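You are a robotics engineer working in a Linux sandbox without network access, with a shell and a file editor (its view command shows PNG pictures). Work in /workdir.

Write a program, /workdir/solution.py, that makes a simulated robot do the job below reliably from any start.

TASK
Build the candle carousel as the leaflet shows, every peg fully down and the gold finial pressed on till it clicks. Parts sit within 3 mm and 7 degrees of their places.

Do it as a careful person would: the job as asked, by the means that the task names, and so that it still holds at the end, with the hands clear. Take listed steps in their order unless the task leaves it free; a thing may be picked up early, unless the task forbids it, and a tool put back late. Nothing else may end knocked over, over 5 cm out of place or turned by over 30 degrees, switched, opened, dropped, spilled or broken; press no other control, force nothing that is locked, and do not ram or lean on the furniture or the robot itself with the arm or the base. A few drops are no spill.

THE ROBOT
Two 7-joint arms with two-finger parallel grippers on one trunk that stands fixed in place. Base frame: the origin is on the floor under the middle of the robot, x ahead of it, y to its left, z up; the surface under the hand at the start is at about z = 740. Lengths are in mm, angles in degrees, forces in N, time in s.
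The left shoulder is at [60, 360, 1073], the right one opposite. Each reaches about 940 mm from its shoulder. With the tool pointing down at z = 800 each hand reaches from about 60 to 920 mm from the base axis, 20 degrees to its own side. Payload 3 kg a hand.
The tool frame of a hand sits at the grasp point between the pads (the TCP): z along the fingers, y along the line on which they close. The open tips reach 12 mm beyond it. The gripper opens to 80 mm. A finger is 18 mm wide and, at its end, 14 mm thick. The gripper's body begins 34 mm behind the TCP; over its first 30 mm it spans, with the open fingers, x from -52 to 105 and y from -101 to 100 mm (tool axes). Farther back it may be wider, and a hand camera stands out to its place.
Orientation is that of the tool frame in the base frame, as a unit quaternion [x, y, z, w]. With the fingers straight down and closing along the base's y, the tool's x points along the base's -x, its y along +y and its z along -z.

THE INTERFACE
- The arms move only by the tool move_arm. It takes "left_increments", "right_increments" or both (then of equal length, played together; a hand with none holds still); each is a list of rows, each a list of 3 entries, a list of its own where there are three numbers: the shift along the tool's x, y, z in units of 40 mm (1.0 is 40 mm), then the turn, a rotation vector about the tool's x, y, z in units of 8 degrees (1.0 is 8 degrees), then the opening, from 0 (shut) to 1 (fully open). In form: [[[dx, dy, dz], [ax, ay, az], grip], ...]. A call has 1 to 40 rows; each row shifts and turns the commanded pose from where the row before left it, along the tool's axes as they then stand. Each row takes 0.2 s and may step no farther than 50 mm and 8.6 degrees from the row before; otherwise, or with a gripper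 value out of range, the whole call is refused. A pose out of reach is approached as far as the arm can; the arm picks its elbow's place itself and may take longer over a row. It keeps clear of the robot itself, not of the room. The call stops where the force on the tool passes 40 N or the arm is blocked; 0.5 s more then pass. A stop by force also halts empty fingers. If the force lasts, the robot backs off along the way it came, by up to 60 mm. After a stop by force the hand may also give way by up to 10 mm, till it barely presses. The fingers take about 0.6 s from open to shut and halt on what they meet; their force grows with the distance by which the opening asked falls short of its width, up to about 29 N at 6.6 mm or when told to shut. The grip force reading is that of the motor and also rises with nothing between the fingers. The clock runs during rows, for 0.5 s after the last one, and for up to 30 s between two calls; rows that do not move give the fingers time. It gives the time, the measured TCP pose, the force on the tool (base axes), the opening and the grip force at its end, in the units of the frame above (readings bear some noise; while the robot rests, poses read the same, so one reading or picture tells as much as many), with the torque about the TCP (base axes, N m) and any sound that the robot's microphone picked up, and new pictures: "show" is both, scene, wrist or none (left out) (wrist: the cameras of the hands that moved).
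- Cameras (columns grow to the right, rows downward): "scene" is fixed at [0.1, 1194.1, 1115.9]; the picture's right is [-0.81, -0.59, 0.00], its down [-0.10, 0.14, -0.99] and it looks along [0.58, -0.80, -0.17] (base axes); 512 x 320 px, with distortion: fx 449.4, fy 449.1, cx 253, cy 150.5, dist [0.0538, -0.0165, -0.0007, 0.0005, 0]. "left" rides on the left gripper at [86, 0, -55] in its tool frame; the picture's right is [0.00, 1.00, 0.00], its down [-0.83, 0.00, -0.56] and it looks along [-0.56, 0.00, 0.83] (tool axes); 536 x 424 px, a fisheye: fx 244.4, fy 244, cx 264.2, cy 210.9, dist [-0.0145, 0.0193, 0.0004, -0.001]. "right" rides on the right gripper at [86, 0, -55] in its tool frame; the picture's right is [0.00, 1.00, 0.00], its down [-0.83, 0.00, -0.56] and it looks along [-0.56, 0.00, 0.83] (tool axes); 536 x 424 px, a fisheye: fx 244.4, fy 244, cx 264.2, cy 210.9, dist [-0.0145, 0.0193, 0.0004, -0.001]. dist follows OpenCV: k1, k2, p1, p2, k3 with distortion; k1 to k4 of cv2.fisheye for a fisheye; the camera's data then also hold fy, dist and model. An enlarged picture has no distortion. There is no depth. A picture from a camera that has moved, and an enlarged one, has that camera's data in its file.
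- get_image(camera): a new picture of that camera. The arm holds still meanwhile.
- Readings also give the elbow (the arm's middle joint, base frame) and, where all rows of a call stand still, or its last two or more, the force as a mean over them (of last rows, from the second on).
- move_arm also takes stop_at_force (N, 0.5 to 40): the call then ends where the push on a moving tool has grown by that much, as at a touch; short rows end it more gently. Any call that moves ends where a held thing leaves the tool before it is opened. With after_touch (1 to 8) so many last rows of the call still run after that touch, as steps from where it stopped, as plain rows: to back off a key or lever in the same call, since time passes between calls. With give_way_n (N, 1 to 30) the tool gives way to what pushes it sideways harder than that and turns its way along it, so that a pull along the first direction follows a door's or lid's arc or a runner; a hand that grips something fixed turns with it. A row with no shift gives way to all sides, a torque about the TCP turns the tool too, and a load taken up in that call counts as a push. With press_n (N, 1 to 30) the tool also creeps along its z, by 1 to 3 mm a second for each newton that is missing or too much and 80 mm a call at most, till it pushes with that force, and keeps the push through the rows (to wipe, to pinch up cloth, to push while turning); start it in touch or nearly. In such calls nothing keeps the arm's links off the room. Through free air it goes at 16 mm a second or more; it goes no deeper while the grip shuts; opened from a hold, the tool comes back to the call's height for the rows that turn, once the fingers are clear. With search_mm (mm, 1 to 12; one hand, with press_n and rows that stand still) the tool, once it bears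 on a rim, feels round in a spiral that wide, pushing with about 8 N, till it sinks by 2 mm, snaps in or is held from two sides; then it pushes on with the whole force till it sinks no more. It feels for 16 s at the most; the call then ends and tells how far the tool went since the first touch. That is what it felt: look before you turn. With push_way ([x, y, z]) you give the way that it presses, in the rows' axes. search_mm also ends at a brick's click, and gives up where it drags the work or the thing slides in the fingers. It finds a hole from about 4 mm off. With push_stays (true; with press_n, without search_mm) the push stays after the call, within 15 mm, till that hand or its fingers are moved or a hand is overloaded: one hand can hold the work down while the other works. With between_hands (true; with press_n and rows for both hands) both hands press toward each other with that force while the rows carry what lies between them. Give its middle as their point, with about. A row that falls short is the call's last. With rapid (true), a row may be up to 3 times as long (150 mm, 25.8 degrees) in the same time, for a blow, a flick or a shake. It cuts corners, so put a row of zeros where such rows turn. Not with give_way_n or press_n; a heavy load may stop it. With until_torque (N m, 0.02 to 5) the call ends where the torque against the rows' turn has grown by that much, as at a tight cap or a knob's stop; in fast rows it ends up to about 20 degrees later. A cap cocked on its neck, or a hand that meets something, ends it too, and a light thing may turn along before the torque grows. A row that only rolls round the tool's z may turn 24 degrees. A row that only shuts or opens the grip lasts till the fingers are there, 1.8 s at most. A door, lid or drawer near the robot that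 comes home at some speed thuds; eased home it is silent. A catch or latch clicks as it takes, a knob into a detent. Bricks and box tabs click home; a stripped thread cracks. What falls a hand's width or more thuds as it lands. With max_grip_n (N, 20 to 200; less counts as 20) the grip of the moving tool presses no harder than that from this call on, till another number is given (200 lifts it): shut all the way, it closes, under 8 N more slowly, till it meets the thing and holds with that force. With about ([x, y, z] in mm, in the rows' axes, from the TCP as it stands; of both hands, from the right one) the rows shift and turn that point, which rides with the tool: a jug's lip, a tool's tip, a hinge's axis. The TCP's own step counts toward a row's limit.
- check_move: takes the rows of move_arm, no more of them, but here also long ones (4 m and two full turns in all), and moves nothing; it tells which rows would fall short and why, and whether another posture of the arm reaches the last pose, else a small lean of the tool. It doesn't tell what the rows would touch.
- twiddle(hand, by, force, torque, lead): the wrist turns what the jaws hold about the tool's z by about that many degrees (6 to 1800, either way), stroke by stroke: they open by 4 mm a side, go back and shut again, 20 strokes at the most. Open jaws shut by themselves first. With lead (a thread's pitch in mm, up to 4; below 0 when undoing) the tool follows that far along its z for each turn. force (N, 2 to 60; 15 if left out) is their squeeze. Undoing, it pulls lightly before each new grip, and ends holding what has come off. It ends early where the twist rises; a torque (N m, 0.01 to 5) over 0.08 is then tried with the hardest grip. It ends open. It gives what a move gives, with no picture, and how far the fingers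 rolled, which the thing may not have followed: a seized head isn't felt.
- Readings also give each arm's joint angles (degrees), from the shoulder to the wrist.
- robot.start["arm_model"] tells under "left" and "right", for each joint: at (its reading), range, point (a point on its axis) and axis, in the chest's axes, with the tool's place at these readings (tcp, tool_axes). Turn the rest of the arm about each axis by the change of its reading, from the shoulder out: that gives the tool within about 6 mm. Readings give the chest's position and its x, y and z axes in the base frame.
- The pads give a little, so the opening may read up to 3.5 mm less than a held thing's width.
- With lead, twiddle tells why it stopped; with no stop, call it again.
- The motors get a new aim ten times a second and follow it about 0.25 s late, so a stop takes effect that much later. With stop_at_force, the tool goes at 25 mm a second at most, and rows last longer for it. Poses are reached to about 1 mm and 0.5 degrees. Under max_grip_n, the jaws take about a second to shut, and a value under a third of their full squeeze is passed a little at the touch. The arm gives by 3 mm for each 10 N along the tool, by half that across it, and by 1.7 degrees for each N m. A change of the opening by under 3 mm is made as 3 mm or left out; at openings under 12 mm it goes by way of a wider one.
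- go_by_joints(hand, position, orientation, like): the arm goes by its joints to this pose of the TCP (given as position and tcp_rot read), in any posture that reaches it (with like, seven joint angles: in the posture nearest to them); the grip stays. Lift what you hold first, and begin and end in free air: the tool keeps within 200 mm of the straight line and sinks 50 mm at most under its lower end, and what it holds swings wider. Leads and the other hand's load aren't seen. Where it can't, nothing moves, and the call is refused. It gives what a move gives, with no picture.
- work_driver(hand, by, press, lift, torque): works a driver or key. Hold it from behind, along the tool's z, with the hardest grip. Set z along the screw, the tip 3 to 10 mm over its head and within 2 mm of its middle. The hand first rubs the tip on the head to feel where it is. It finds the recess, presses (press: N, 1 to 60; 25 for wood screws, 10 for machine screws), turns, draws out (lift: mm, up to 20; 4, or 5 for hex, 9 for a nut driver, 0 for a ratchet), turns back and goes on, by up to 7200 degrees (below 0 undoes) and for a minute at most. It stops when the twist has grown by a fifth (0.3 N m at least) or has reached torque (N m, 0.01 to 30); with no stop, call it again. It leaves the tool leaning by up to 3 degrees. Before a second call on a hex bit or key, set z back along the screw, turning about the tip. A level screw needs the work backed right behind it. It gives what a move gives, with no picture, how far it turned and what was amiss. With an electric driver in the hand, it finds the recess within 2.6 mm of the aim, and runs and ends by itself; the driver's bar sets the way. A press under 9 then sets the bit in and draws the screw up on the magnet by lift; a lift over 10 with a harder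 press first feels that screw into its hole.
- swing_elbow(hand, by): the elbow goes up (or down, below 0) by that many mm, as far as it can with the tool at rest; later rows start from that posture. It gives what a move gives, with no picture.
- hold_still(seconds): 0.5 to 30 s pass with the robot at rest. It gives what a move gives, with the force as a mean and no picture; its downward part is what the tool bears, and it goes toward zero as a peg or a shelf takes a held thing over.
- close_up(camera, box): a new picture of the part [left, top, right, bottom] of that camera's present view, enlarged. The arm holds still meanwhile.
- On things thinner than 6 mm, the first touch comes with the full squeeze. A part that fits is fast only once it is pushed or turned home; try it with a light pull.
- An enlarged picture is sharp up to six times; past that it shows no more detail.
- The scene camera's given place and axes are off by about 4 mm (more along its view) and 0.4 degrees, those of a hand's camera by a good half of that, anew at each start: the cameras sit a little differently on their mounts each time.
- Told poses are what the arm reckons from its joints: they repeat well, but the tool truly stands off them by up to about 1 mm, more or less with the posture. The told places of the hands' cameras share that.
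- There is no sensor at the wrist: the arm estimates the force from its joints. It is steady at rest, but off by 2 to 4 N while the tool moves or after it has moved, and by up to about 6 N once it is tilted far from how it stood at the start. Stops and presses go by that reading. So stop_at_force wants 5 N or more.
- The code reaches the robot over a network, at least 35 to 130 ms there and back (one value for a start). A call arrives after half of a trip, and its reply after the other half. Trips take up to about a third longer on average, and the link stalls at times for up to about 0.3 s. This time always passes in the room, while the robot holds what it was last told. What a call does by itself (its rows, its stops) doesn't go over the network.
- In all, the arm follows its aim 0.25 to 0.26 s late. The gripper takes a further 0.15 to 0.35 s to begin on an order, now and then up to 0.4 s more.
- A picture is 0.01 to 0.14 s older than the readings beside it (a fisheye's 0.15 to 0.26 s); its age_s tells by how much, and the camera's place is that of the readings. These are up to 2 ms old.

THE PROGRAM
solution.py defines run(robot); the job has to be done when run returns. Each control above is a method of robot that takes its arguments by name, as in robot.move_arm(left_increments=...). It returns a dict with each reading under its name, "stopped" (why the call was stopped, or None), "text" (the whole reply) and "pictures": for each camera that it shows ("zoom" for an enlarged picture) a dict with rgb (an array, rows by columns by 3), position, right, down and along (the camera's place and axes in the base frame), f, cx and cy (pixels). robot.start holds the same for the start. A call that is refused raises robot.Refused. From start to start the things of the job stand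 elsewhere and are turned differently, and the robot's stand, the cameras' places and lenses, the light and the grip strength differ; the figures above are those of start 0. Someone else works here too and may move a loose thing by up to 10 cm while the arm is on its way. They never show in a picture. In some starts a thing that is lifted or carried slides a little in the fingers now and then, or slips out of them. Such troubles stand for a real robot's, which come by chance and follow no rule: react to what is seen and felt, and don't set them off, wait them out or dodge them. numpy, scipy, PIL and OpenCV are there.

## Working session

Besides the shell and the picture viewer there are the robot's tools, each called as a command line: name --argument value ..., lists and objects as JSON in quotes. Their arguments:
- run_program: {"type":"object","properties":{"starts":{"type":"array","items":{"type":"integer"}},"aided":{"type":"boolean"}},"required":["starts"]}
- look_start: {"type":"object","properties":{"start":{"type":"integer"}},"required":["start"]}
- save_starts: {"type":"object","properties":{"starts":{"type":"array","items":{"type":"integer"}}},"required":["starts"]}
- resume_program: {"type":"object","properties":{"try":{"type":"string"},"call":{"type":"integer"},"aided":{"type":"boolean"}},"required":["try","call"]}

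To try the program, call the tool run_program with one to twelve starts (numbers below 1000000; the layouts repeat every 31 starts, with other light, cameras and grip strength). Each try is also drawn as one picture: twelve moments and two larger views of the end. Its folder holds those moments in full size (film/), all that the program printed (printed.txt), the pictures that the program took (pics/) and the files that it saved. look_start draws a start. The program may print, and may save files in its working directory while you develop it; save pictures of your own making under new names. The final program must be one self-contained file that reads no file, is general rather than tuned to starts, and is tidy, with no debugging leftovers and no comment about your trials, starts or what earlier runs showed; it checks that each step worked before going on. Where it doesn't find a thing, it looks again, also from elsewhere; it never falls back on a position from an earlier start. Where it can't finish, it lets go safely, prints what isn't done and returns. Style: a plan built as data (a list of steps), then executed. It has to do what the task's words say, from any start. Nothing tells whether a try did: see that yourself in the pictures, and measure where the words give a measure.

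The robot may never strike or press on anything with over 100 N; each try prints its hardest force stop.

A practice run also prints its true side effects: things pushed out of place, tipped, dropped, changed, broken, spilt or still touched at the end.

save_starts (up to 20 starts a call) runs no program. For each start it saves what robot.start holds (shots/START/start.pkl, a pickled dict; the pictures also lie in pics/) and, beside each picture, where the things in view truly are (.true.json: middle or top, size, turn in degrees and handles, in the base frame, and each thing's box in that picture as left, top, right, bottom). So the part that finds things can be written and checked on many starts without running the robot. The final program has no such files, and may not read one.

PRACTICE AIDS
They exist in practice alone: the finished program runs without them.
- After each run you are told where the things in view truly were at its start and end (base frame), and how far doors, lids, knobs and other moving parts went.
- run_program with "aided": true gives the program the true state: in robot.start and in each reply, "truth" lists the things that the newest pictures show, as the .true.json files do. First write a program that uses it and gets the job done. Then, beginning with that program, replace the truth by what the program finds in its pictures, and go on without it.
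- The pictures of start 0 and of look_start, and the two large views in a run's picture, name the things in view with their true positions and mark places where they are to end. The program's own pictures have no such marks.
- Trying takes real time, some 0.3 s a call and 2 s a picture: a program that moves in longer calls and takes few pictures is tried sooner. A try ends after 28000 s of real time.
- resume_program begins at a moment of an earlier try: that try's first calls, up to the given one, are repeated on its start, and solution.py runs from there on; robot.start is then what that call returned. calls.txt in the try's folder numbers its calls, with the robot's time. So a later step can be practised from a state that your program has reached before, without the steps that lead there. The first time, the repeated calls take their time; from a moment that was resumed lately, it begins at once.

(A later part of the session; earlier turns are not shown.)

View /workdir/view/a.png

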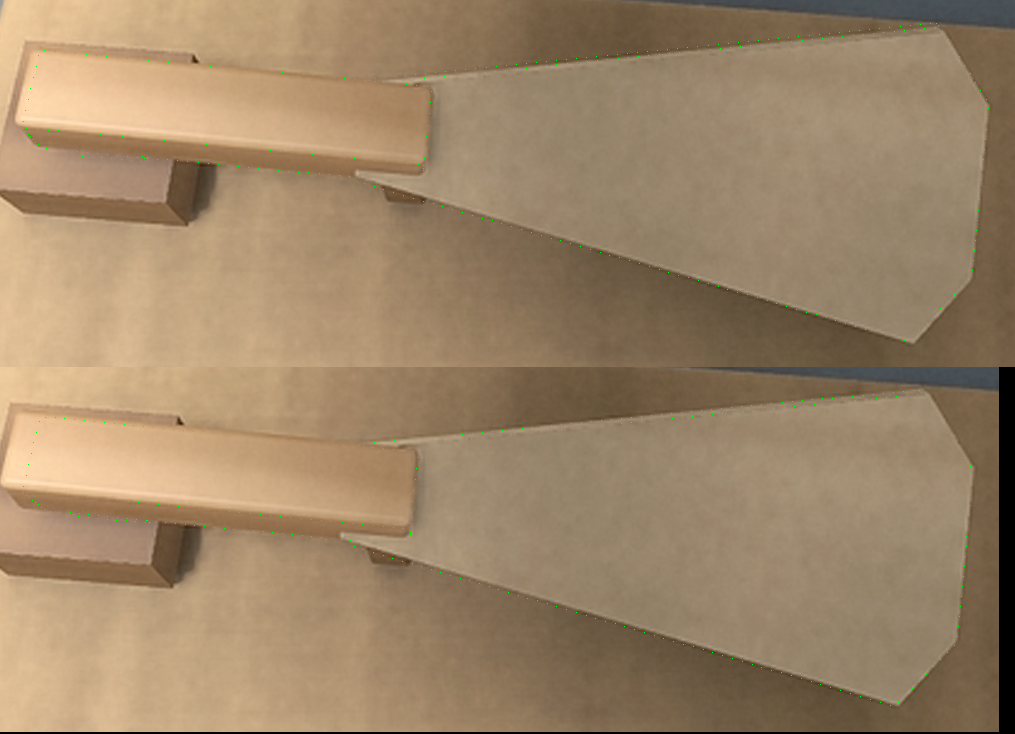

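```bash
cd /workdir && wc -l src/* && cat src/a_geometry.py src/b_shapes.py src/c_parts.py
```

```text
   111 src/a_geometry.py
   164 src/b_shapes.py
    78 src/c_parts.py
   232 src/d_vision.py
    42 src/e_hand.py
   214 src/f_arm.py
    68 src/g_kinds.py
   251 src/h_scene.py
   112 src/i_grips.py
   308 src/j_plan.py
   144 src/k_work.py
   444 src/l_build.py
  2168 total
"""Builds the candle carousel: finds each part with the hand cameras, plans a grasp, sets it in and checks it."""
from copy import copy
from dataclasses import dataclass, replace
from functools import cache, cached_property
from itertools import product as combinations

import cv2
import numpy as np
from numpy.linalg import inv, norm
from scipy.optimize import linear_sum_assignment
from scipy.spatial import ConvexHull, cKDTree
from scipy.spatial.transform import Rotation

# ---------------------------------------------------------------- geometry (stacks of 4 x 4 poses; mm, degrees)

UP = np.array([0.0, 0.0, 1.0])


def pose(rot=np.eye(3), at=(0, 0, 0)):
    T = np.zeros(np.broadcast_shapes(np.shape(rot)[:-2], np.shape(at)[:-1]) + (4, 4))
    T[..., :3, :3], T[..., :3, 3], T[..., 3, 3] = rot, at, 1
    return T


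def shift(x=0.0, y=0.0, z=0.0):
    return pose(at=np.stack(np.broadcast_arrays(x, y, z), -1))


def spin(vector, about=(0, 0, 0)):
    """The turn by a rotation vector about a point."""
    vector, about = np.radians(vector), np.asarray(about, float)
    R = Rotation.from_rotvec(vector.reshape(-1, 3)).as_matrix().reshape(vector.shape + (3,))
    return pose(R, about - (R @ about[..., None])[..., 0])


def turn(axis, degrees):
    return spin(np.multiply.outer(degrees, np.eye(3)['xyz'.index(axis)]))


def raised(T, height):
    return shift(z=height) @ T


def product(*stacks):
    """Every way of chaining one pose from each stack."""
    T = np.eye(4)[None]
    for stack in stacks:
        T = (T[:, None] @ np.reshape(stack, (1, -1, 4, 4))).reshape(-1, 4, 4)
    return T


def carry(T, points):
    points = np.asarray(points, float)
    return points @ np.swapaxes(T[..., :3, :3], -1, -2) + (T[..., :3, 3] if points.ndim == 1 else T[..., None, :3, 3])


def unit(v):
    return v / np.maximum(norm(v, axis=-1, keepdims=True), 1e-9)


def angle(a, b):
    return np.degrees(np.arccos(np.clip(np.sum(unit(a) * unit(b), -1), -1, 1)))


def rotation_of(T):
    vectors = Rotation.from_matrix(T[..., :3, :3].reshape(-1, 3, 3)).as_rotvec()
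    return np.degrees(vectors).reshape(T.shape[:-2] + (3,))


def swing(a, b):
    """The smallest rotation vector that takes direction a to direction b."""
    return unit(np.cross(a, b)) * angle(a, b)[..., None]


def apart(A, B):
    """The distance and the angle between poses."""
    between = inv(A) @ B
    return norm(between[..., :3, 3], axis=-1), norm(rotation_of(between), axis=-1)


def heading(T):
    return np.degrees(np.arctan2(T[..., 1, 0], T[..., 0, 0]))


def wrap(degrees, period=360):
    return (degrees + period / 2) % period - period / 2


def ring(radius, count, start=0.0):
    a = np.radians(start) + np.arange(count) * 2 * np.pi / count
    return radius * np.stack([np.cos(a), np.sin(a)], 1)


def round_about(count, start=0.0):
    return turn('z', start + np.arange(count) * 360 / count)


def corners(x, y, z):
    return np.array([(a, b, c) for a in x for b in y for c in z], float)


def round_of(points, radius):
    """The corners of a cube round each point."""
    return (np.reshape(points, (-1, 1, 3)) + corners(*[(-radius, radius)] * 3)).reshape(-1, 3)


def prism(outline, z0, z1):
    return np.array([(x, y, z) for z in (z0, z1) for x, y in outline], float)


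SAME, DOWN = pose(), turn('y', 180)


# ---------------------------------------------------------------- models of the parts

WOOD, RED, GREEN, GOLD, WHITE, BLACK, STEEL, BLUE = range(8)
FACES = 18
NOTHING = np.zeros((0, FACES, 4))


def planes_of(points):
    """The faces of a convex solid as FACES rows of [normal, offset], negative inside."""
    planes = ConvexHull(points).equations
    planes = planes[np.unique(planes.round(4) + 0.0, axis=0, return_index=True)[1]]
    return planes[np.arange(FACES) % len(planes)]


def place_planes(T, solids):
    return solids @ inv(T)


def depths(solids, points):
    """For each solid, about how far each point is outside it; negative inside."""
    return (solids[..., :3] @ points.T + solids[..., 3:]).max(1)


def hidden(points, eye, solids):
    """Which of the points some solid hides from the eye."""
    if not len(points) or not len(solids):
        return np.zeros(len(points), bool)
    at_eye = (solids[..., :3] @ eye + solids[..., 3] + 0.12).astype(np.float32)[..., None]
    rate = solids[..., :3].astype(np.float32) @ (points - eye).T.astype(np.float32)
    rate[np.abs(rate) < 1e-6] = 1e-6
    t = -at_eye / rate
    enter = np.where(rate < 0, t, 0).max(1)
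    leave = np.where(rate > 0, t, 1).min(1)
    return (enter < leave).any(0)


class Shape:
    """A thing as convex solids, with points along its edges, its round sides and over its skin."""

    def __init__(self, step=1.5):
        self.step = step
        self.solids = NOTHING
        self.edges = np.zeros((0, 13))    # point, tangent, two face normals, shows from any side
        self.sides = np.zeros((0, 5))     # axis x and y, height, radius, slope
        self.skin = np.zeros((0, 7))      # point, normal, ink

    def add(self, name, *columns):
        count = len(columns[0])
        columns = [np.broadcast_to(c, (count, np.shape(c)[-1] if np.ndim(c) else 1)) for c in columns]
        setattr(self, name, np.vstack([getattr(self, name), np.hstack(columns)]))

    def spaced(self, length, step):
        count = max(1, round(length / step))
        return ((np.arange(count) + 0.5) / count)[:, None]

    def circle(self, at, r, z, n1, n2, shows):
        way = ring(1, max(14, round(2 * np.pi * r / self.step)))
        zero = np.zeros((len(way), 1))
        normals = [np.hstack([way * n[0], zero + n[1]]) for n in (n1, n2)]
        self.add('edges', np.hstack([at + way * r, zero + z]), np.hstack([way[:, ::-1] * (-1, 1), zero]),
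                 *normals, shows)

    def lathe(self, profile, at=(0, 0)):
        """A turned body from rows of (radius, height, ink of the stretch above), bottom first."""
        rows = [(0, *profile[0][1:])] + list(profile) + [(0, *profile[-1][1:])]
        last = None
        for (r0, z0, ink), (r1, z1, _) in zip(rows, rows[1:]):
            n = unit(np.array([z1 - z0, r0 - r1], float))
            if last:
                self.circle(at, r0, z0, last[0], n, float(last[1] != ink or last[0] @ n < 0.6))
            last = n, ink
            for t in self.spaced(np.hypot(r1 - r0, z1 - z0), 2 * self.step)[:, 0]:
                r, z = r0 + t * (r1 - r0), z0 + t * (z1 - z0)
                way = ring(1, max(6, round(np.pi * r / self.step)))
                zero = np.zeros((len(way), 1))
                self.add('skin', np.hstack([at + way * r, zero + z]), np.hstack([way * n[0], zero + n[1]]), ink)
            if z1 > z0:
                t = self.spaced(z1 - z0, self.step)
                self.add('sides', t * 0 + at, z0 + t * (z1 - z0), r0 + t * (r1 - r0), (r0 - r1) / (z1 - z0))
                points = np.vstack([prism(at + ring(r, 16), z, z)[:16] for r, z in ((r0, z0), (r1, z1))])
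                self.solids = np.concatenate([self.solids, [planes_of(points)]])
        return self

    def bore(self, at, r, z, up=1):
        """The mouth of a round hole in a face."""
        self.circle(at, r, z, (0, up), (0, up), 1.0)
        self.skin = self.skin[norm(self.skin[:, :3] - (*at, z), axis=1) > r + 0.5]
        return self

    def wire(self, a, b):
        a, b = np.array(a, float), np.array(b, float)
        self.add('edges', a + self.spaced(norm(b - a), self.step) * (b - a), unit(b - a), -UP, (1, 0, 0), 1.0)

    def slot(self, outline):
        """The mouth of a many-sided hole in a top face."""
        for a, b in zip(outline, np.roll(outline, 1, 0)):
            self.add('edges', a + self.spaced(norm(b - a), self.step) * (b - a), unit(b - a), UP, UP, 1.0)
        self.skin = self.skin[norm(self.skin[:, :3] - outline.mean(0), axis=1) > 5]

    def block(self, points, ink, flank=None):
        """A convex body; flank is the ink of its upright faces."""
        hull = ConvexHull(points)
        normals = hull.equations[:, :3]
        for i, face in enumerate(hull.simplices):
            for k, j in enumerate(hull.neighbors[i]):
                a, b = points[np.delete(face, k)]
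                bend = normals[i] @ normals[j]
                if i < j and bend < 0.9999:
                    t = self.spaced(norm(b - a), self.step)
                    self.add('edges', a + t * (b - a), unit(b - a), normals[i], normals[j], float(bend < 0.6))
        planes = planes_of(points)
        for plane in np.unique(planes, axis=0):
            n, on = plane[:3], points[np.abs(points @ plane[:3] + plane[3]) < 1e-3]
            u = unit(on[norm(on - on[0], axis=1).argsort()[1]] - on[0])
            axes = np.array([u, np.cross(n, u)])
            flat = (on - on[0]) @ axes.T
            a, b = [lo + self.spaced(hi - lo, 2 * self.step) * (hi - lo) for lo, hi in zip(flat.min(0), flat.max(0))]
            grid = on[0] + (a[:, None] * axes[0] + b[None] * axes[1]).reshape(-1, 3)
            grid = grid[(grid @ planes[:, :3].T + planes[:, 3]).max(1) < 1e-3]
            self.add('skin', grid, n, ink if flank is None or abs(n[2]) > 0.5 else flank)
        self.solids = np.concatenate([self.solids, [planes]])
        return self

    def box(self, x, y, half_x, half_y, z0, z1, ink):
        return self.block(corners((x - half_x, x + half_x), (y - half_y, y + half_y), (z0, z1)), ink)

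    def include(self, other, T):
        """Adds another shape, upright at T."""
        R, edges, skin = T[:3, :3].T, other.edges, other.skin
        self.add('edges', carry(T, edges[:, :3]), *[edges[:, k:k + 3] @ R for k in (3, 6, 9)], edges[:, 12:])
        self.add('skin', carry(T, skin[:, :3]), skin[:, 3:6] @ R, skin[:, 6:])
        self.add('sides', carry(T, other.sides[:, :3]), other.sides[:, 3:])
        self.solids = np.concatenate([self.solids, place_planes(T, other.solids)])

    @cached_property
    def middle(self):
        return self.skin[:, :3].mean(0)

    def inside(self, points):
        return (depths(self.solids, points) < -0.01).any(0)

    def joined(self):
        """Drops the edges and the skin that lie in the joints between blocks."""
        point, step = self.edges[:, :3], 0.2 * (self.edges[:, 6:9] - self.edges[:, 9:12])
        self.edges = self.edges[~(self.inside(point + step) | self.inside(point - step))]
        self.skin = self.skin[~self.inside(self.skin[:, :3] + 0.2 * self.skin[:, 3:6])]
        return self

    def outline(self, eye):
        """Points and tangents of the edges that show from the eye (own axes)."""
        e = self.edges
        sight = unit(eye - e[:, :3])
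        a, b = np.sum(sight * e[:, 6:9], 1), np.sum(sight * e[:, 9:12], 1)
        rows = [e[((a * b < 0) | (e[:, 12] > 0)) & (np.maximum(a, b) > 0.05), :6]]
        x, y, z, r, slope = self.sides.T
        reach = (r - slope * (eye[2] - z)) / np.maximum(np.hypot(eye[0] - x, eye[1] - y), 1e-6)
        for side in (-1, 1):
            a = np.arctan2(eye[1] - y, eye[0] - x) + side * np.arccos(np.clip(reach, -1, 1))
            c, s = np.cos(a), np.sin(a)
            row = np.stack([x + r * c, y + r * s, z, -slope * c, -slope * s, z * 0 + 1], 1)
            rows.append(row[np.abs(reach) < 0.95])
        return np.vstack(rows)


def plinth_shape():
    shape = Shape(2).lathe([(94.3, 0, RED), (94.3, 3, RED), (92, 6, RED), (92, 20, WOOD)]).bore((0, 0), 3.1, 20)
    for hole, cup in zip(ring(68, 3), ring(74, 3, 60)):
        shape.bore(hole, 4.1, 20).lathe([(10.5, 20, GOLD), (10.5, 33, GOLD)], cup).bore(cup, 6.55, 33)
    return shape


def turntable_shape():
    shape = Shape(1.5).lathe([(2, 0, STEEL), (3, 2, STEEL), (3, 12, GOLD), (8, 12, GOLD), (8, 14, GREEN),
                              (46, 14, GREEN), (46, 25, GREEN), (6, 25, WOOD), (6, 80.5, WOOD), (3, 85.5, STEEL),
                              (3, 138, STEEL), (1.8, 140, STEEL)])
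    for hole in ring(30, 3, 60):
        shape.bore(hole, 3.1, 25).bore(hole, 3.1, 14, -1)
    return shape


def snowman_shape():
    return Shape(1).lathe([(2, 0, WOOD), (3, 2, WOOD), (3, 10, WHITE), (8, 10, WHITE), (11.4, 15, WHITE),
                           (11.4, 25.2, WHITE), (7.9, 31.7, RED), (9.4, 31.7, RED), (9.4, 35.1, RED),
                           (7.8, 35.1, WHITE), (8.7, 39, WHITE), (8.5, 45, WHITE), (6.6, 48.4, BLACK),
                           (9.7, 48.4, BLACK), (9.7, 50.3, BLACK), (6, 50.3, BLACK), (5.2, 60, BLACK)])


def pillar_shape():
    return Shape(1.2).lathe([(2.2, 0, WOOD), (4, 3, WOOD), (4, 12, RED), (8.4, 12, RED), (8.4, 24, RED), (5.8, 28, RED),
                             (8.4, 41.5, RED), (8.4, 62.5, RED), (5.8, 76, RED), (8.4, 80, RED), (8.4, 92, RED),
                             (4, 92, WOOD), (4, 101, WOOD), (2.2, 104, WOOD)])


def candle_shape():
    return Shape(1).lathe([(5.1, 0, WHITE), (6.3, 2, WHITE), (6.3, 52.7, WHITE), (2.3, 58.2, WHITE)])


def canopy_shape():
    shape = Shape(1.5)
    arm = np.vstack([ring(12.5, 16, -90)[:9] + (68, 0), [(7.217, 12.5), (-0.01, 0), (7.217, -12.5)]])
    for T in round_about(3):
        shape.block(carry(T, prism(arm, 0, 8)), WOOD, RED)
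    shape.joined()
    for hole, r in [((0, 0), 3.55)] + [(hole, 4.45) for hole in ring(68, 3)]:
        shape.bore(hole, r, 8).bore(hole, r, 0, -1)
    return shape


def hub_shape():
    shape = Shape(1).lathe([(28, 0, RED), (28, 24, RED), (3, 24, WOOD), (3, 31, WOOD), (2, 33, WOOD)])
    for T in round_about(6):
        shape.slot(carry(T, [(13.9, -2.6, 24), (24.1, -2.6, 24), (24.1, 2.6, 24), (13.9, 2.6, 24)]))
    return shape.bore((0, 0), 3.1, 0, -1)


def finial_shape():
    return Shape(1).lathe([(7.7, 0, GOLD), (7.7, 10.6, GOLD), (4.7, 14.9, GOLD), (10, 20.7, GOLD), (9.9, 29.7, GOLD),
                           (0.4, 42.2, GOLD)]).bore((0, 0), 3, 0, -1)


def vane_shape():
    blade = [(x, side * y) for x, y in ((33, 5.8), (98.5, 18.5), (105, 10.1)) for side in (1, -1)]
    shape = Shape(1.2).box(17.75, 0, 22.75, 4.45, 0, 10, WOOD).box(0, 0, 5, 2.45, -12, 0.01, WOOD)
    return shape.block(carry(shift(z=4.7) @ turn('x', 30), prism(blade, -1.1, 1.1)), WOOD).joined()


def left_tray_shape():
    shape = Shape(2).box(0, 0, 149.7, 129.7, 0, 8, WOOD).box(-60, 90, 68, 13, 8, 21, WOOD)
    return shape.box(-105, -35, 13, 68, 8, 19.5, WOOD).box(85, 66, 23, 23, 8, 21, WOOD)


def right_tray_shape():
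    shape = Shape(2).box(0, 0, 149.7, 129.7, 0, 8, WOOD).box(-65, -60, 63, 13, 8, 22, WOOD)
    for x in range(-125, 126, 50):
        shape.box(x, 110, 9, 10.5, 8, 22, WOOD).box(x, 73, 4, 2.3, 8, 21, WOOD)
    return shape


def leaflet_shape():
    return Shape(2).block(carry(shift(z=4.5) @ turn('y', 28.5), corners((0, 4), (-210, 210), (0, 298))), WHITE)
```

```bash
cd /workdir && cat src/d_vision.py src/e_hand.py
```

```text
# ---------------------------------------------------------------- pictures

MOUNT = shift(85.6, 0, -54.7) @ turn('y', -34.15) @ turn('z', 90)
OPPONENT = np.array([[1 / 3, 1 / 3, 1 / 3], [1.5, -1.5, 0], [0, -1.5, 1.5]], np.float32)


WAYS = 8
# For each ink the range of log brightness over its surroundings, of log red / green and of log blue / green.
INKS = {WOOD: ((-2, 2), (0.02, 0.36), (-0.45, -0.14)), RED: ((-3, 2), (0.42, 3), (-0.35, 0.3)),
        GREEN: ((-3, 2), (-3, -0.15), (-0.6, -0.12)), GOLD: ((-3, 2), (0.08, 0.7), (-3, -0.55)),
        WHITE: ((-0.2, 3), (-0.03, 0.15), (-0.12, 0.06)), BLACK: ((-4, 0), (-0.05, 0.1), (-0.06, 0.11)),
        STEEL: ((-3, 3), (-0.15, 0.2), (-0.2, 0.15)), BLUE: ((-1, 1), (-0.26, -0.1), (0.1, 0.24))}


def sample(image, uv):
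    uv = np.ascontiguousarray(uv, np.float32)
    flat = uv.reshape(-1, uv.shape[-2], 2)
    out = cv2.remap(image, flat, None, cv2.INTER_LINEAR, borderMode=cv2.BORDER_REPLICATE)
    return out.reshape(uv.shape[:-1] + image.shape[2:])


def camera_pose(picture):
    axes = np.column_stack([picture['right'], picture['down'], picture['along']])
    return pose(Rotation.from_matrix(axes).as_matrix(), picture['position'])


class View:
    """A picture with its camera's pose and the solids of the hand that took it."""

    def __init__(self, picture, T, hand=NOTHING, tool=None):
        self.picture, self.T, self.hand, self.tool = picture, T, hand, tool
        self.eye, self.f = T[:3, 3], picture['f']
        self.size = np.array(picture['rgb'].shape[1::-1])
        self.rgb = picture['rgb'].astype(np.float32)
        self.blurred = {}

    def within(self, frame):
        """The same view, told in the axes of another frame."""
        view = copy(self)
        view.T, view.hand = inv(frame) @ self.T, place_planes(inv(frame), self.hand)
        view.eye = view.T[:3, 3]
        return view

    def project(self, points):
        p = (np.asarray(points, float) - self.eye) @ self.T[:3, :3]
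        pic = self.picture
        if pic.get('model') == 'fisheye':
            r = np.hypot(p[..., 0], p[..., 1]) + 1e-9
            t = np.arctan2(r, p[..., 2])
            scale = t * (1 + sum(k * t ** (2 * i + 2) for i, k in enumerate(pic['dist']))) / r
        else:
            scale = 1 / np.maximum(p[..., 2], 1e-3)
        return p[..., :2] * scale[..., None] * (pic['f'], pic.get('fy', pic['f'])) + (pic['cx'], pic['cy'])

    def holds(self, uv, margin=3):
        return ((uv > margin) & (uv < self.size - 1 - margin)).all(-1)

    def scale(self, point):
        """Pixels to the millimetre at a point."""
        return self.f / max((point - self.eye) @ self.T[:3, 2], 0.5 * norm(point - self.eye))

    def level(self, blur):
        blur = round(2 * np.log2(max(blur, 0.7))) / 2
        if blur not in self.blurred:
            self.blurred[blur] = cv2.GaussianBlur(cv2.transform(self.rgb, OPPONENT), (0, 0), 2 ** blur)
        return self.blurred[blur]

    @cached_property
    def colour(self):
        r, g, b = cv2.split(np.log(cv2.GaussianBlur(self.rgb, (0, 0), 1) + 10))
        light = (r + g + b) / 3
        return light - cv2.blur(light, (161, 161)), r - g, b - g

    @cached_property
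    def paint(self):
        """For each ink, how well each pixel matches it."""
        def match(ranges):
            off = [(c - np.clip(c, *r)) / s for c, r, s in zip(self.colour, ranges, (0.25, 0.05, 0.05))]
            return np.exp(-0.5 * sum(o * o for o in off))
        return np.stack([match(INKS[ink]) for ink in sorted(INKS)])

    @cached_property
    def gaps(self):
        """For each direction, how far each pixel is from an edge that runs that way."""
        image = self.level(1)
        slopes = np.stack([cv2.Sobel(image, -1, *d) * np.float32([1, 0.5, 0.5]) for d in ((1, 0), (0, 1))])
        grain = cv2.medianBlur(np.uint8(np.minimum(5 * norm(slopes, axis=0).max(2), 255)), 41) / 5
        dx, dy = 100 * slopes / np.maximum(0.08 * (image[..., 0] + 20), 2.2 * grain)[..., None]
        edge = cv2.Canny(dx.astype(np.int16), dy.astype(np.int16), 100, 180, L2gradient=True) > 0
        way = np.arctan2(2 * (dx * dy).sum(2), (dx * dx - dy * dy).sum(2)) / (2 * np.pi) * WAYS
        masks = [np.uint8(~edge | (np.abs(wrap(way - k, WAYS)) > 0.9)) for k in range(WAYS)]
        return np.stack([cv2.distanceTransform(mask, cv2.DIST_L2, 3) for mask in masks])

    def look_up(self, maps, layers, points):
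        u, v = np.moveaxis(np.clip(self.project(points) + 0.5, 0, self.size - 1).astype(int), -1, 0)
        return maps[layers, v, u]

    def visible(self, points, solids):
        keep = self.holds(self.project(points))
        keep[keep] = ~hidden(points[keep], self.eye, np.concatenate([solids, self.hand]))
        return keep


def mosaic(wide, tiles, centre, half, pitch):
    """A picture straight down from the wide view's place, pieced together from it and its enlarged tiles."""
    count, f = int(2 * half / pitch), (wide.eye[2] - centre[2]) / pitch
    cx, cy = (wide.eye[:2] - centre[:2]) * (1, -1) / pitch + count / 2
    u, v = np.meshgrid(np.arange(count), np.arange(count))
    points = np.stack([wide.eye[0] + (u - cx) * pitch, wide.eye[1] - (v - cy) * pitch, u * 0 + centre[2]], -1)
    coarse = sample(wide.rgb, wide.project(points))
    rgb, total = coarse * 1e-3, np.full((count, count, 1), 1e-3)
    for tile in tiles:
        uv = tile.project(points)
        weight = np.clip(np.minimum(uv - 2, tile.size - 3 - uv).min(-1, keepdims=True) / 30, 0, 1)
        patch = sample(tile.rgb, uv) * weight
        rgb, total = rgb + patch * (coarse * weight).sum((0, 1)) / (patch.sum((0, 1)) + 1), total + weight
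    return View({'rgb': rgb / total, 'f': f, 'cx': cx, 'cy': cy}, pose(at=wide.eye) @ turn('x', 180), wide.hand)


def trace(view, rows, reach):
    """Looks across each model edge for the picture's edge: its place, normal, offset and strength."""
    uv = view.project(rows[:, :3])
    along = unit(view.project(rows[:, :3] + 0.1 * rows[:, 3:6]) - uv)
    across = along[:, ::-1] * (-1, 1)
    step = max(0.7, reach / 5)
    s = np.arange(-12, 13) * step
    grid = uv[:, None] + s[None, :, None] * across[:, None]
    image = view.level(0.7 * step)
    lines = [sample(image, grid + k * 1.5 * step * along[:, None]) for k in (-1, 0, 1)]
    mean = sum(lines) / 3
    change = norm(mean[:, 2:] - mean[:, :-2], axis=2)
    slant = norm(lines[2] - lines[0], axis=2)[:, 1:-1] / 1.5
    left, mid, right = change[:, :-2], change[:, 1:-1], change[:, 2:]
    clean = np.maximum(mid - slant[:, 1:-1], 0) * (mid >= left) * (mid > right) / (mean[:, 2:-2, 0] + 20)
    strength = clean ** 2 / (clean ** 2 + 0.06 ** 2)
    offset = s[2:-2] + step * 0.5 * (left - right) / np.minimum(left - 2 * mid + right, -1e-6) * (clean > 0)
    best = (strength * np.exp(-0.5 * (offset / reach) ** 2)).argmax(1)
    pick = np.arange(len(uv)), best
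    return uv + offset[pick][:, None] * across, across, offset[pick], strength[pick]


def placed(rows, T, count):
    """At most so many of the rows of point, directions and ink, moved by T."""
    rows = rows[np.linspace(0, len(rows) - 1, min(count, len(rows))).astype(int)]
    return np.hstack([carry(T, rows[:, :3]), rows[:, 3:6] @ T[:3, :3].T, rows[:, -1:]])


def edges_in(view, shape, T, solids, count=900):
    """The model's edge points that the view can see."""
    rows = placed(shape.outline(carry(inv(T), view.eye)), T, count)
    return rows[view.visible(rows[:, :3], np.concatenate([place_planes(T, shape.solids), solids]))]


def rate(shape, poses, views, reach, solids=NOTHING, count=100):
    """How well the pictures bear out each of some poses that lie near the first one, from 0 to 1."""
    T, moves = poses[0], poses @ inv(poses[0])
    edge, paint, edge_count, paint_count = np.zeros(len(poses)), np.zeros(len(poses)), 0, 0
    for view in views:
        rows = edges_in(view, shape, T, solids, count)
        if len(rows) < 3:
            continue
        along = view.project(rows[:, :3] + 0.1 * rows[:, 3:6]) - view.project(rows[:, :3])
        ways = np.round(np.arctan2(along[:, 0], -along[:, 1]) / np.pi * WAYS).astype(int) % WAYS
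        gaps = view.look_up(view.gaps, ways, carry(moves, rows[:, :3])) / max(reach * view.scale(rows[0, :3]), 1)
        edge, edge_count = edge + (1 / (1 + gaps * gaps)).sum(1), edge_count + len(rows)
        facing = np.sum(shape.skin[:, 3:6] * unit(carry(inv(T), view.eye) - shape.skin[:, :3]), 1) > 0.3
        rows = placed(shape.skin[facing], T, count // 2)
        rows = rows[view.visible(rows[:, :3], np.concatenate([place_planes(T, shape.solids), solids]))]
        paint = paint + view.look_up(view.paint, rows[:, 6].astype(int), carry(moves, rows[:, :3])).sum(1)
        paint_count += len(rows)
    return edge / (edge_count + 0.1 * count) * (0.2 + 0.8 * paint / (paint_count + 1))


def polish(shape, T, views, spreads, slack, solids=NOTHING):
    """A random search round T in ever smaller spreads (mm); slack caps its steps (mm, degrees)."""
    random = np.random.default_rng(0)
    for spread in spreads:
        arms = carry(T, shape.skin[::5, :3]) - carry(T, shape.middle)
        inertia, axes = np.linalg.eigh(np.eye(3) * np.sum(arms * arms) - arms.T @ arms)
        steps = random.normal(size=(300, 6)) * spread * (np.arange(300) > 0)[:, None]
        steps[:, 3:] = steps[:, 3:] * np.minimum(np.degrees(np.sqrt(len(arms) / inertia)), 5) @ axes.T
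        steps *= np.minimum(1, np.array(slack) / steps.std(0))

        def moved(step):
            return pose(at=step[..., :3]) @ spin(step[..., 3:], carry(T, shape.middle)) @ T
        score = rate(shape, moved(steps), views, 0.6 * spread, solids, 160)
        T = moved(steps[np.argsort(-score)[:5]].mean(0))
    return T


def fit(shape, T, views, reaches, slack, solids=NOTHING, expected=None, middle=None):
    """The pose near T at which the model's edges lie on the pictures' edges.

    slack (mm, degrees) is how far it is likely to be from the expected pose, turning about its middle.
    """
    start, middle = T if expected is None else expected, shape.middle if middle is None else middle
    prior = np.diag(1 / np.array(slack, float) ** 2)
    for reach in reaches:
        matches = []
        for view in views:
            rows = edges_in(view, shape, T, solids)
            if len(rows) > 5:
                scale = view.scale(carry(T, middle))
                spot, across, _, strength = trace(view, rows, max(reach * scale, 1.0))
                matches.append((view, carry(inv(T), rows[:, :3]), spot, across, strength, max(reach * scale / 2, 0.6)))
        for _ in range(3):
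            pivot = carry(T, middle)
            H = prior.copy()
            pull = prior @ np.concatenate([carry(start, middle) - pivot, rotation_of(start @ inv(T))])
            for view, points, spot, across, strength, spread in matches:
                P = carry(T, points)
                uv = view.project(P)
                slope = np.sum((view.project(P + 0.01 * np.eye(3)[:, None]) - uv) * across, 2).T / 0.01
                J = np.hstack([slope, np.radians(np.cross(P - pivot, slope))])
                miss = np.sum((spot - uv) * across, 1)
                weight = strength / (1 + (miss / spread) ** 2) ** 2 / (2 * spread) ** 2
                H += J.T @ (J * weight[:, None])
                pull += J.T @ (miss * weight)
            step = np.linalg.solve(H, pull)
            T = shift(*step[:3]) @ spin(step[3:], pivot) @ T
    return T


def locate(shape, T, views, solids, slack, wide, middle=None):
    """The score and the pose of a thing that should be within slack of T, but may have shifted by the wide slack."""
    found = []
    for start, leeway, bonus in ((T, slack, 0.05), (polish(shape, T, views, (4, 3, 2, 1.4, 1, 0.7), wide, solids), wide, 0)):
        P = fit(shape, start, views, (1.5, 1, 0.6, 0.4, 0.3), leeway, solids, middle=middle)
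        found.append((rate(shape, P[None], views, 0.4, solids, 300)[0], bonus, P))
    return max(found, key=lambda row: row[0] + row[1])[::2]


# ---------------------------------------------------------------- the hand

CAMERA = Shape(4).block(np.vstack([corners((25,), (-14, 14), (-105, -80)), corners((80, 108), (-15, 15), (-80, -45))]), BLACK)


def pads_shape(width):
    """The finger pads, with those edges that the hand's own camera sees sharply."""
    shape = Shape(0.5)
    for side in (-1, 1):
        shape.box(0, side * (width / 2 + 4.5), 8.5, 3.5, -4.3, 9.4, BLACK)
    shape.edges = shape.edges[:0]
    for ends in (((-9, 1, -4.8), (-9, 8, -4.8)), ((9, 1, 9.95), (9, 8.5, 9.95)),
                 ((9, 9.28, -4.3), (9, 9.28, 9.4)), ((-8.5, 8.24, -4.8), (8, 8.24, -4.8))):
        for side in (-1, 1):
            shape.wire(*[(x, side * (width / 2 + y), z) for x, y, z in ends])
    return shape


@cache
def hand_shape(width):
    """The hand and wrist in the tool frame, with the fingers (the first four solids) that far apart."""
    shape, w = Shape(3), width / 2
    for side in (-1, 1):
        shape.block(corners((-9, 9), (side * w, side * (w + 14.5)), (-7, 12)), BLACK)
        shape.block(np.vstack([corners((-9, 9), (side * (w + 8), side * (w + 15)), (-3,)),
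                               corners((-10.5, 10.5), (side * (w + 14), side * (w + 26)), (-20, -35))]), WHITE)
    shape.step = 5
    shape.block(np.vstack([corners((-20, 20), (-101, 101), (-34,)), corners((-28, 28), (-101, 101), (-105,))]), WHITE)
    shape.box(-40, 0, 12, 17, -82, -41, BLACK).box(0, 0, 30, 88, -145, -105, WHITE)
    shape.block(prism(ring(57, 12), -270, -105), WHITE)
    return shape


@cache
def hand_points(width):
    """Points all over the hand and its camera."""
    points = np.vstack([rows[:, :3] for shape in (hand_shape(width), CAMERA) for rows in (shape.edges, shape.skin)])
    tips = corners((-9, 0, 9), [side * (width / 2 + y) for side in (-1, 1) for y in (0, 7, 14.5)], (12,))
    grain = np.where(points[:, 2:] > -30, 3, np.where(points[:, 2:] > -110, 6, 14))
    return np.vstack([tips, points[np.unique(np.hstack([points // grain, grain]), axis=0, return_index=True)[1]]])
```

```bash
cd /workdir && cat src/f_arm.py src/g_kinds.py
```

```text
# ---------------------------------------------------------------- the arms

UPPER_ARM, FOREARM, WRIST_OFFSET, HAND_LENGTH = 326.6, 392.8, 88, 207
LONGEST = 714    # the distance from shoulder to wrist that is not to be passed


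class Trouble(Exception):
    """A step did not go as it should."""


def across(v, axis):
    return v - axis * np.sum(v * axis, -1, keepdims=True)


class Arm:
    """One arm: its reach, its moves, its fingers and its camera."""

    def __init__(self, robot, side):
        self.robot, self.side, self.reading = robot, side, robot.start
        self.sign = 1 if side == 'left' else -1
        chest = pose(np.transpose(robot.start['chest axes']), robot.start['chest position'])
        self.shoulder = carry(chest, robot.start['arm_model'][side]['point'][0])
        self.home = shift(620, 540 * self.sign, 1140) @ DOWN
        self.lens, self.mount, self.opening = robot.start['pictures'][side], MOUNT, self.width()
        self.aim = self.told()               # the pose that the arm has last been told to hold
        self.load, self.hold = None, None    # the thing in the fingers, and the grip on it
        self.trying, self.failures = None, []    # the pose that it is working toward, and those that came to nothing
        self.heard, self.offsets = '', []    # the sounds since it took the thing; how the camera's told place was off

    def read(self, name):
        return np.array(self.reading[f'{self.side}_{name}'], float)

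    def told(self):
        return pose(Rotation.from_quat(self.read('tcp_rot')).as_matrix(), self.read('position'))

    def width(self):
        return float(self.read('width'))

    # Reach

    def wrist(self, T):
        """With the elbow up: the place of the wrist, and the way from there along the forearm."""
        z = T[..., :3, 2]
        back = T[..., :3, 3] - HAND_LENGTH * z
        forearm = self.shoulder - back
        for _ in range(3):
            inward = self.shoulder - back - WRIST_OFFSET * unit(across(forearm, z))
            span = norm(inward, axis=-1, keepdims=True)
            rise = np.arccos(np.clip((FOREARM ** 2 + span ** 2 - UPPER_ARM ** 2) / (2 * FOREARM * span), -1, 1)) + 0.2
            forearm = np.cos(rise) * unit(inward) + np.sin(rise) * unit(across(UP, unit(inward)))
        return self.shoulder - inward, forearm

    def posture(self, T):
        """The wrist's distance from the shoulder, its bend, and the winding of the last joint."""
        wrist, forearm = self.wrist(T)
        x, y = np.sum(forearm * T[..., :3, 0], -1), np.sum(forearm * T[..., :3, 1], -1)
        winding = wrap(np.degrees(np.arctan2(y, x)) + 45 * self.sign) - 45 * self.sign
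        return norm(wrist - self.shoulder, axis=-1), angle(-forearm, T[..., :3, 2]), winding

    def plain_joints(self, T):
        """The joint angles for a pose with the elbow straight up."""
        (wrist, forearm), (span, bend, winding) = self.wrist(T), self.posture(T)
        out, under = wrist - self.shoulder, unit(across(-UP, forearm))
        cosines = [(UPPER_ARM ** 2 + b ** 2 - c ** 2) / (2 * UPPER_ARM * b) for b, c in ((span, FOREARM), (FOREARM, span))]
        at_shoulder, at_elbow = np.degrees(np.arccos(np.clip(cosines, -1, 1)))
        sweep, roll = np.degrees(np.arctan2([out[1], T[:3, 2] @ np.cross(under, forearm)], [out[0], T[:3, 2] @ under]))
        return np.array([-self.sign * sweep, angle(out, UP) - at_shoulder - 14.6, 0, 206.7 - at_elbow,
                         -self.sign * roll, bend, self.sign * winding])

    def wound_up(self):
        return np.abs(self.read('joint angles') - self.plain_joints(self.aim))[[0, 2]].max() > 55

    def strain(self, T, lenient=False):
        """How near the poses are to the arm's limits; infinite beyond them."""
        span, bend, winding = self.posture(T)
        nearness = np.stack([(span - LONGEST) / 50 + 1, (400 - span) / 110, (50 - bend) / 35, (bend - 115) / 35,
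                             (np.abs(winding + 45 * self.sign) - 100) / 55])
        return np.where(nearness.max(0) < 1 + 0.08 * lenient, 1.5 * np.sum(np.maximum(nearness, 0) ** 2, 0), np.inf)

    def drawn_in(self, T):
        """The poses, drawn toward the shoulder where the arm is too short for them."""
        inward = self.shoulder - self.wrist(T)[0]
        return pose(at=unit(inward) * np.maximum(norm(inward, axis=-1, keepdims=True) - LONGEST - 2, 0)) @ T

    # Moves

    def split(self, T):
        """A pose as position, lean and a yaw that is counted the way the last joint winds."""
        lean, out = swing(-UP, T[:3, 2]), T[:3, 3] - self.shoulder
        near = np.degrees(np.arctan2(out[1], out[0])) + self.posture(T)[2]
        return np.array([*T[:3, 3], *lean, near + wrap(heading(spin(-lean) @ T @ DOWN) - near)])

    def line(self, start, end, pace=45.0):
        """Poses from start to end, a row's length apart."""
        a, b = self.split(start), self.split(end)
        if apart(start, end)[1] < 20:
            b[6] = a[6] + wrap(b[6] - a[6])
        count = int(np.ceil(max(norm((b - a)[:3]) / pace, norm((b - a)[3:]) / min(pace, 7.5), 1)))
        v = a + (b - a) * np.linspace(0, 1, count + 1)[1:, None]
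        return pose(at=v[:, :3]) @ spin(v[:, 3:6]) @ turn('z', v[:, 6]) @ DOWN

    def path(self, stops, pace=45.0):
        return np.concatenate([self.line(a, b, pace) for a, b in zip([self.aim, *stops], stops)])

    def rows(self, path):
        steps = inv(np.concatenate([[self.aim], path[:-1]])) @ path
        grip = float(np.clip(self.opening / 80, 0, 1))
        rows = [[(step[:3, 3] / 40).tolist(), (rotation_of(step) / 8).tolist(), grip] for step in steps]
        return {f'{self.side}_increments': rows}

    def reaches(self, *stops):
        path = self.path(stops)
        reply = self.robot.check_move(**self.rows(path[::-1 - (len(path) - 1) // 40][::-1]))
        if 'fall short' in reply['text']: LOG.append(('   ' + reply['text'][:260], 0, stops[-1], 'reach'))  #DEV
        return 'fall short' not in reply['text']

    def note(self, reply, T):
        """Takes in the reply to a move to T; tells whether the tool got there."""
        self.reading, self.heard = reply, self.heard + str(reply.get('heard', ''))
        miss = inv(T) @ self.told()
        arrived = not reply['stopped'] and norm(miss[:3, 3]) < 5 and norm(rotation_of(miss)) < 4
        self.aim = T @ pose(at=miss[:3, 3] / 4) @ spin(rotation_of(miss) / 4) if arrived else self.told()
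        if self.load and self.width() < max(0.4 * self.hold['width'], self.hold['width'] - 12):
            self.load.state, self.load.T, self.load = 'lost', self.told(), None
            raise Trouble(f'a part slipped out of the {self.side} hand')
        return arrived

    def go(self, *stops, pace=45.0, **options):
        """Moves through the poses; tells whether it got to the last one."""
        path = self.path(stops, pace)
        parts = [path[first:first + 40] for first in range(0, len(path), 40)]
        return all(self.note(self.robot.move_arm(**self.rows(part), **options), part[-1]) for part in parts)

    def swing_to(self, T):
        """Goes to a pose by the joints, in a plain elbow-up posture; tells whether it got there."""
        try:
            reply = self.robot.go_by_joints(hand=self.side, position=T[:3, 3].tolist(), like=self.plain_joints(T).tolist(),
                                            orientation=Rotation.from_matrix(T[:3, :3]).as_quat().tolist())
        except self.robot.Refused:
            return False
        arrived = self.note(reply, T)
        self.aim = self.told()
        return arrived

    def lift_elbow(self):
        return self.note(self.robot.swing_elbow(hand=self.side, by=200), self.aim)

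    def lower(self, level, force, pace=1.5):
        """Goes straight down to a level, or till it bears on something with that force; gives the level it got to."""
        for _ in range(4):
            before = self.told()[2, 3]
            if self.go(raised(self.aim, level - self.aim[2, 3]), pace=pace, stop_at_force=force):
                break
            if before - self.told()[2, 3] < 0.8:
                break
        return self.told()[2, 3]

    def fingers(self, opening):
        self.opening = opening
        self.go(self.aim)

    def points(self):
        """Points all over the hand and what it holds, in the tool's axes."""
        load = [carry(inv(self.hold['held']), self.load.kind.points[::4])] if self.load else []
        return np.vstack([hand_points(round(self.width())), *load])

    # The camera

    def seen(self, picture):
        tool = camera_pose(picture) @ inv(MOUNT)
        self.offsets.append((self.told() - tool)[:3, 3])
        tool = pose(at=np.median(self.offsets, 0)) @ tool
        return View(picture, tool @ self.mount, place_planes(tool, hand_shape(round(self.width())).solids), tool)

    def view(self):
        return self.seen(self.robot.get_image(camera=self.side)['pictures'][self.side])

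    def zoom(self, points):
        """An enlarged picture that takes in the points."""
        wide = View(self.lens, self.told() @ self.mount)
        uv = np.clip(wide.project(points), 0, wide.size)
        middle, half = (uv.min(0) + uv.max(0)) / 2, np.maximum(np.ptp(uv, axis=0) / 2, 30)
        box = np.clip([middle - half, middle + half + 1], 0, wide.size).astype(int).ravel().tolist()
        return self.seen(self.robot.close_up(camera=self.side, box=box)['pictures']['zoom'])

    def view_load(self):
        return self.zoom(carry(self.told() @ inv(self.hold['held']), self.load.kind.points))

    def station(self, centre, distance):
        """A pose from which the camera looks down on a point, past the fingers."""
        stands = pose(at=centre) @ turn('y', np.arange(15, -45, -5)) @ DOWN
        stands = stands @ shift(*(distance * np.array([0.31, 0, -0.95]) - MOUNT[:3, 3]))
        return self.drawn_in(stands[np.argmin(np.minimum(self.strain(stands), 9) + 0.07 * np.arange(len(stands)))])

    def calibrate(self):
        """Finds how the camera truly sits, from the finger pads in its picture, if they show well."""
        self.fingers(44)
        width = self.width()
        pads, view = pads_shape(width), self.zoom(carry(self.told(), corners((-14, 14), (-38, 38), (-12, 14))))
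        view.hand = NOTHING
        T = polish(pads, view.tool, [view], (4, 3, 2, 1, 0.5), (4, 4, 4, 0.01, 0.01, 0.01))
        T = fit(pads, T, [view], (0.6, 0.4, 0.2, 0.15, 0.15), (4, 4, 4, 0.1, 0.1, 0.15))
        self.fingers(80)
        LOG.append(('pads', rate(pads, T[None], [view], 0.25)[0], inv(view.tool) @ T, 'calibrate'))  #DEV
        if rate(pads, T[None], [view], 0.25)[0] > 0.6:
            self.mount = inv(T) @ view.T

    def sheet(self, centre, half):
        """A sharp picture of the square of table round a point."""
        quarters = [corners((-15 * i, half * i), (-15 * j, half * j), (0,)) for i in (-1, 1) for j in (-1, 1)]
        tiles = quarters if half > 150 else [np.vstack(quarters)]
        return mosaic(self.view(), [self.zoom(centre + tile) for tile in tiles], centre, half, 0.6)


# ---------------------------------------------------------------- the kinds of things

FREE, FLAT = (6, 6, 6, 20, 20, 20), (6, 6, 0.3, 0.2, 0.2, 10)


@dataclass(eq=False)
class Kind:
    """What all things of one sort share."""
    name: str
    shape: Shape
    count: int
    fold: int            # it looks the same after 1 / fold of a turn; 0 for a round thing
    key: tuple           # a point in it and that point's ink, to tell where to search
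    rests: np.ndarray    # the ways it comes to rest
    pitch: float = 3.0   # the search's step
    slack: tuple = FREE
    yaws: float = 360    # the range of headings that is searched

    @cached_property
    def points(self):
        return np.vstack([self.shape.skin[:, :3], self.shape.edges[:, :3]])

    @cached_property
    def radius(self):
        return norm(self.points - self.shape.middle, axis=1).max()

    @cached_property
    def resting(self):
        """Its poses on a surface at height 0, with the key point over the origin."""
        poses = []
        for rest in self.rests:
            points, key = carry(rest, self.points), carry(rest, self.key[:3])
            span = self.yaws if abs(rest[2, 2]) < 0.999 or self.fold == 1 else 360 / self.fold if self.fold else 1
            step = np.degrees(1.7 * self.pitch / norm((points - key)[:, :2], axis=1).max())
            yaws = turn('z', np.arange(-span / 2, span / 2, step))
            poses.append(yaws @ shift(-key[0], -key[1], -points[:, 2].min()) @ rest)
        return np.concatenate(poses)


def tipped(*degrees, axis='y'):
    return turn(axis, np.array(degrees, float))


LEAFLET = Kind('leaflet', leaflet_shape(), 1, 1, (30, 0, 55, WHITE), tipped(0), 12, FLAT, 50)
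LEFT_TRAY = Kind('left tray', left_tray_shape(), 1, 1, (-30, 20, 8, WOOD), tipped(0), 12, FLAT)
RIGHT_TRAY = Kind('right tray', right_tray_shape(), 1, 1, (0, -20, 8, WOOD), tipped(0), 12, FLAT)
PLINTH = Kind('plinth', plinth_shape(), 1, 3, (60, 35, 20, WOOD), tipped(0), 6, FLAT)
TURNTABLE = Kind('turntable', turntable_shape(), 1, 3, (0, 0, 25, GREEN), tipped(0, 18, 110), 6)
SNOWMAN = Kind('snowman', snowman_shape(), 3, 0, (0, 0, 22, WHITE), tipped(0, 68, 94))
PILLAR = Kind('pillar', pillar_shape(), 3, 0, (0, 0, 52, RED), tipped(0, 90))
CANDLE = Kind('candle', candle_shape(), 3, 0, (0, 0, 35, WHITE), tipped(0, 90))
CANOPY = Kind('canopy', canopy_shape(), 1, 3, (0, 0, 8, WOOD), tipped(0), 5)
HUB = Kind('hub', hub_shape(), 1, 6, (0, 0, 12, RED), tipped(0, 14, 90, 162), 4)
FINIAL = Kind('finial', finial_shape(), 1, 0, (0, 0, 24, GOLD), tipped(0, 84))
VANE = Kind('vane', vane_shape(), 6, 1, (50, 0, 5, WOOD),
            tipped(8, -5, 3, 0, -7, -6) @ tipped(-31, -81, 158, 131, 90, -125, axis='x'), 4.5)
TRAYS = LEFT_TRAY, RIGHT_TRAY
FITTINGS = LEAFLET, *TRAYS, PLINTH
PARTS = TURNTABLE, HUB, PILLAR, CANOPY, FINIAL, SNOWMAN, CANDLE, VANE

# Where the trays hold parts, and how well a picture must bear out that one is there.
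HOLDERS = {TURNTABLE: (LEFT_TRAY, product(shift(85, 66, 9), round_about(12)[:4]), 0.4),
           PILLAR: (LEFT_TRAY, shift([-115, -60, -5], 90, 9), 0.15),
           CANOPY: (LEFT_TRAY, shift([5], -52, 16), 0.4),
           CANDLE: (RIGHT_TRAY, shift([-115, -65, -15], -60, 8.5), 0.2),
           VANE: (RIGHT_TRAY, shift(np.arange(-125, 126, 50), 110, 23.6) @ turn('z', -90) @ turn('y', 3), 0.38)}
```

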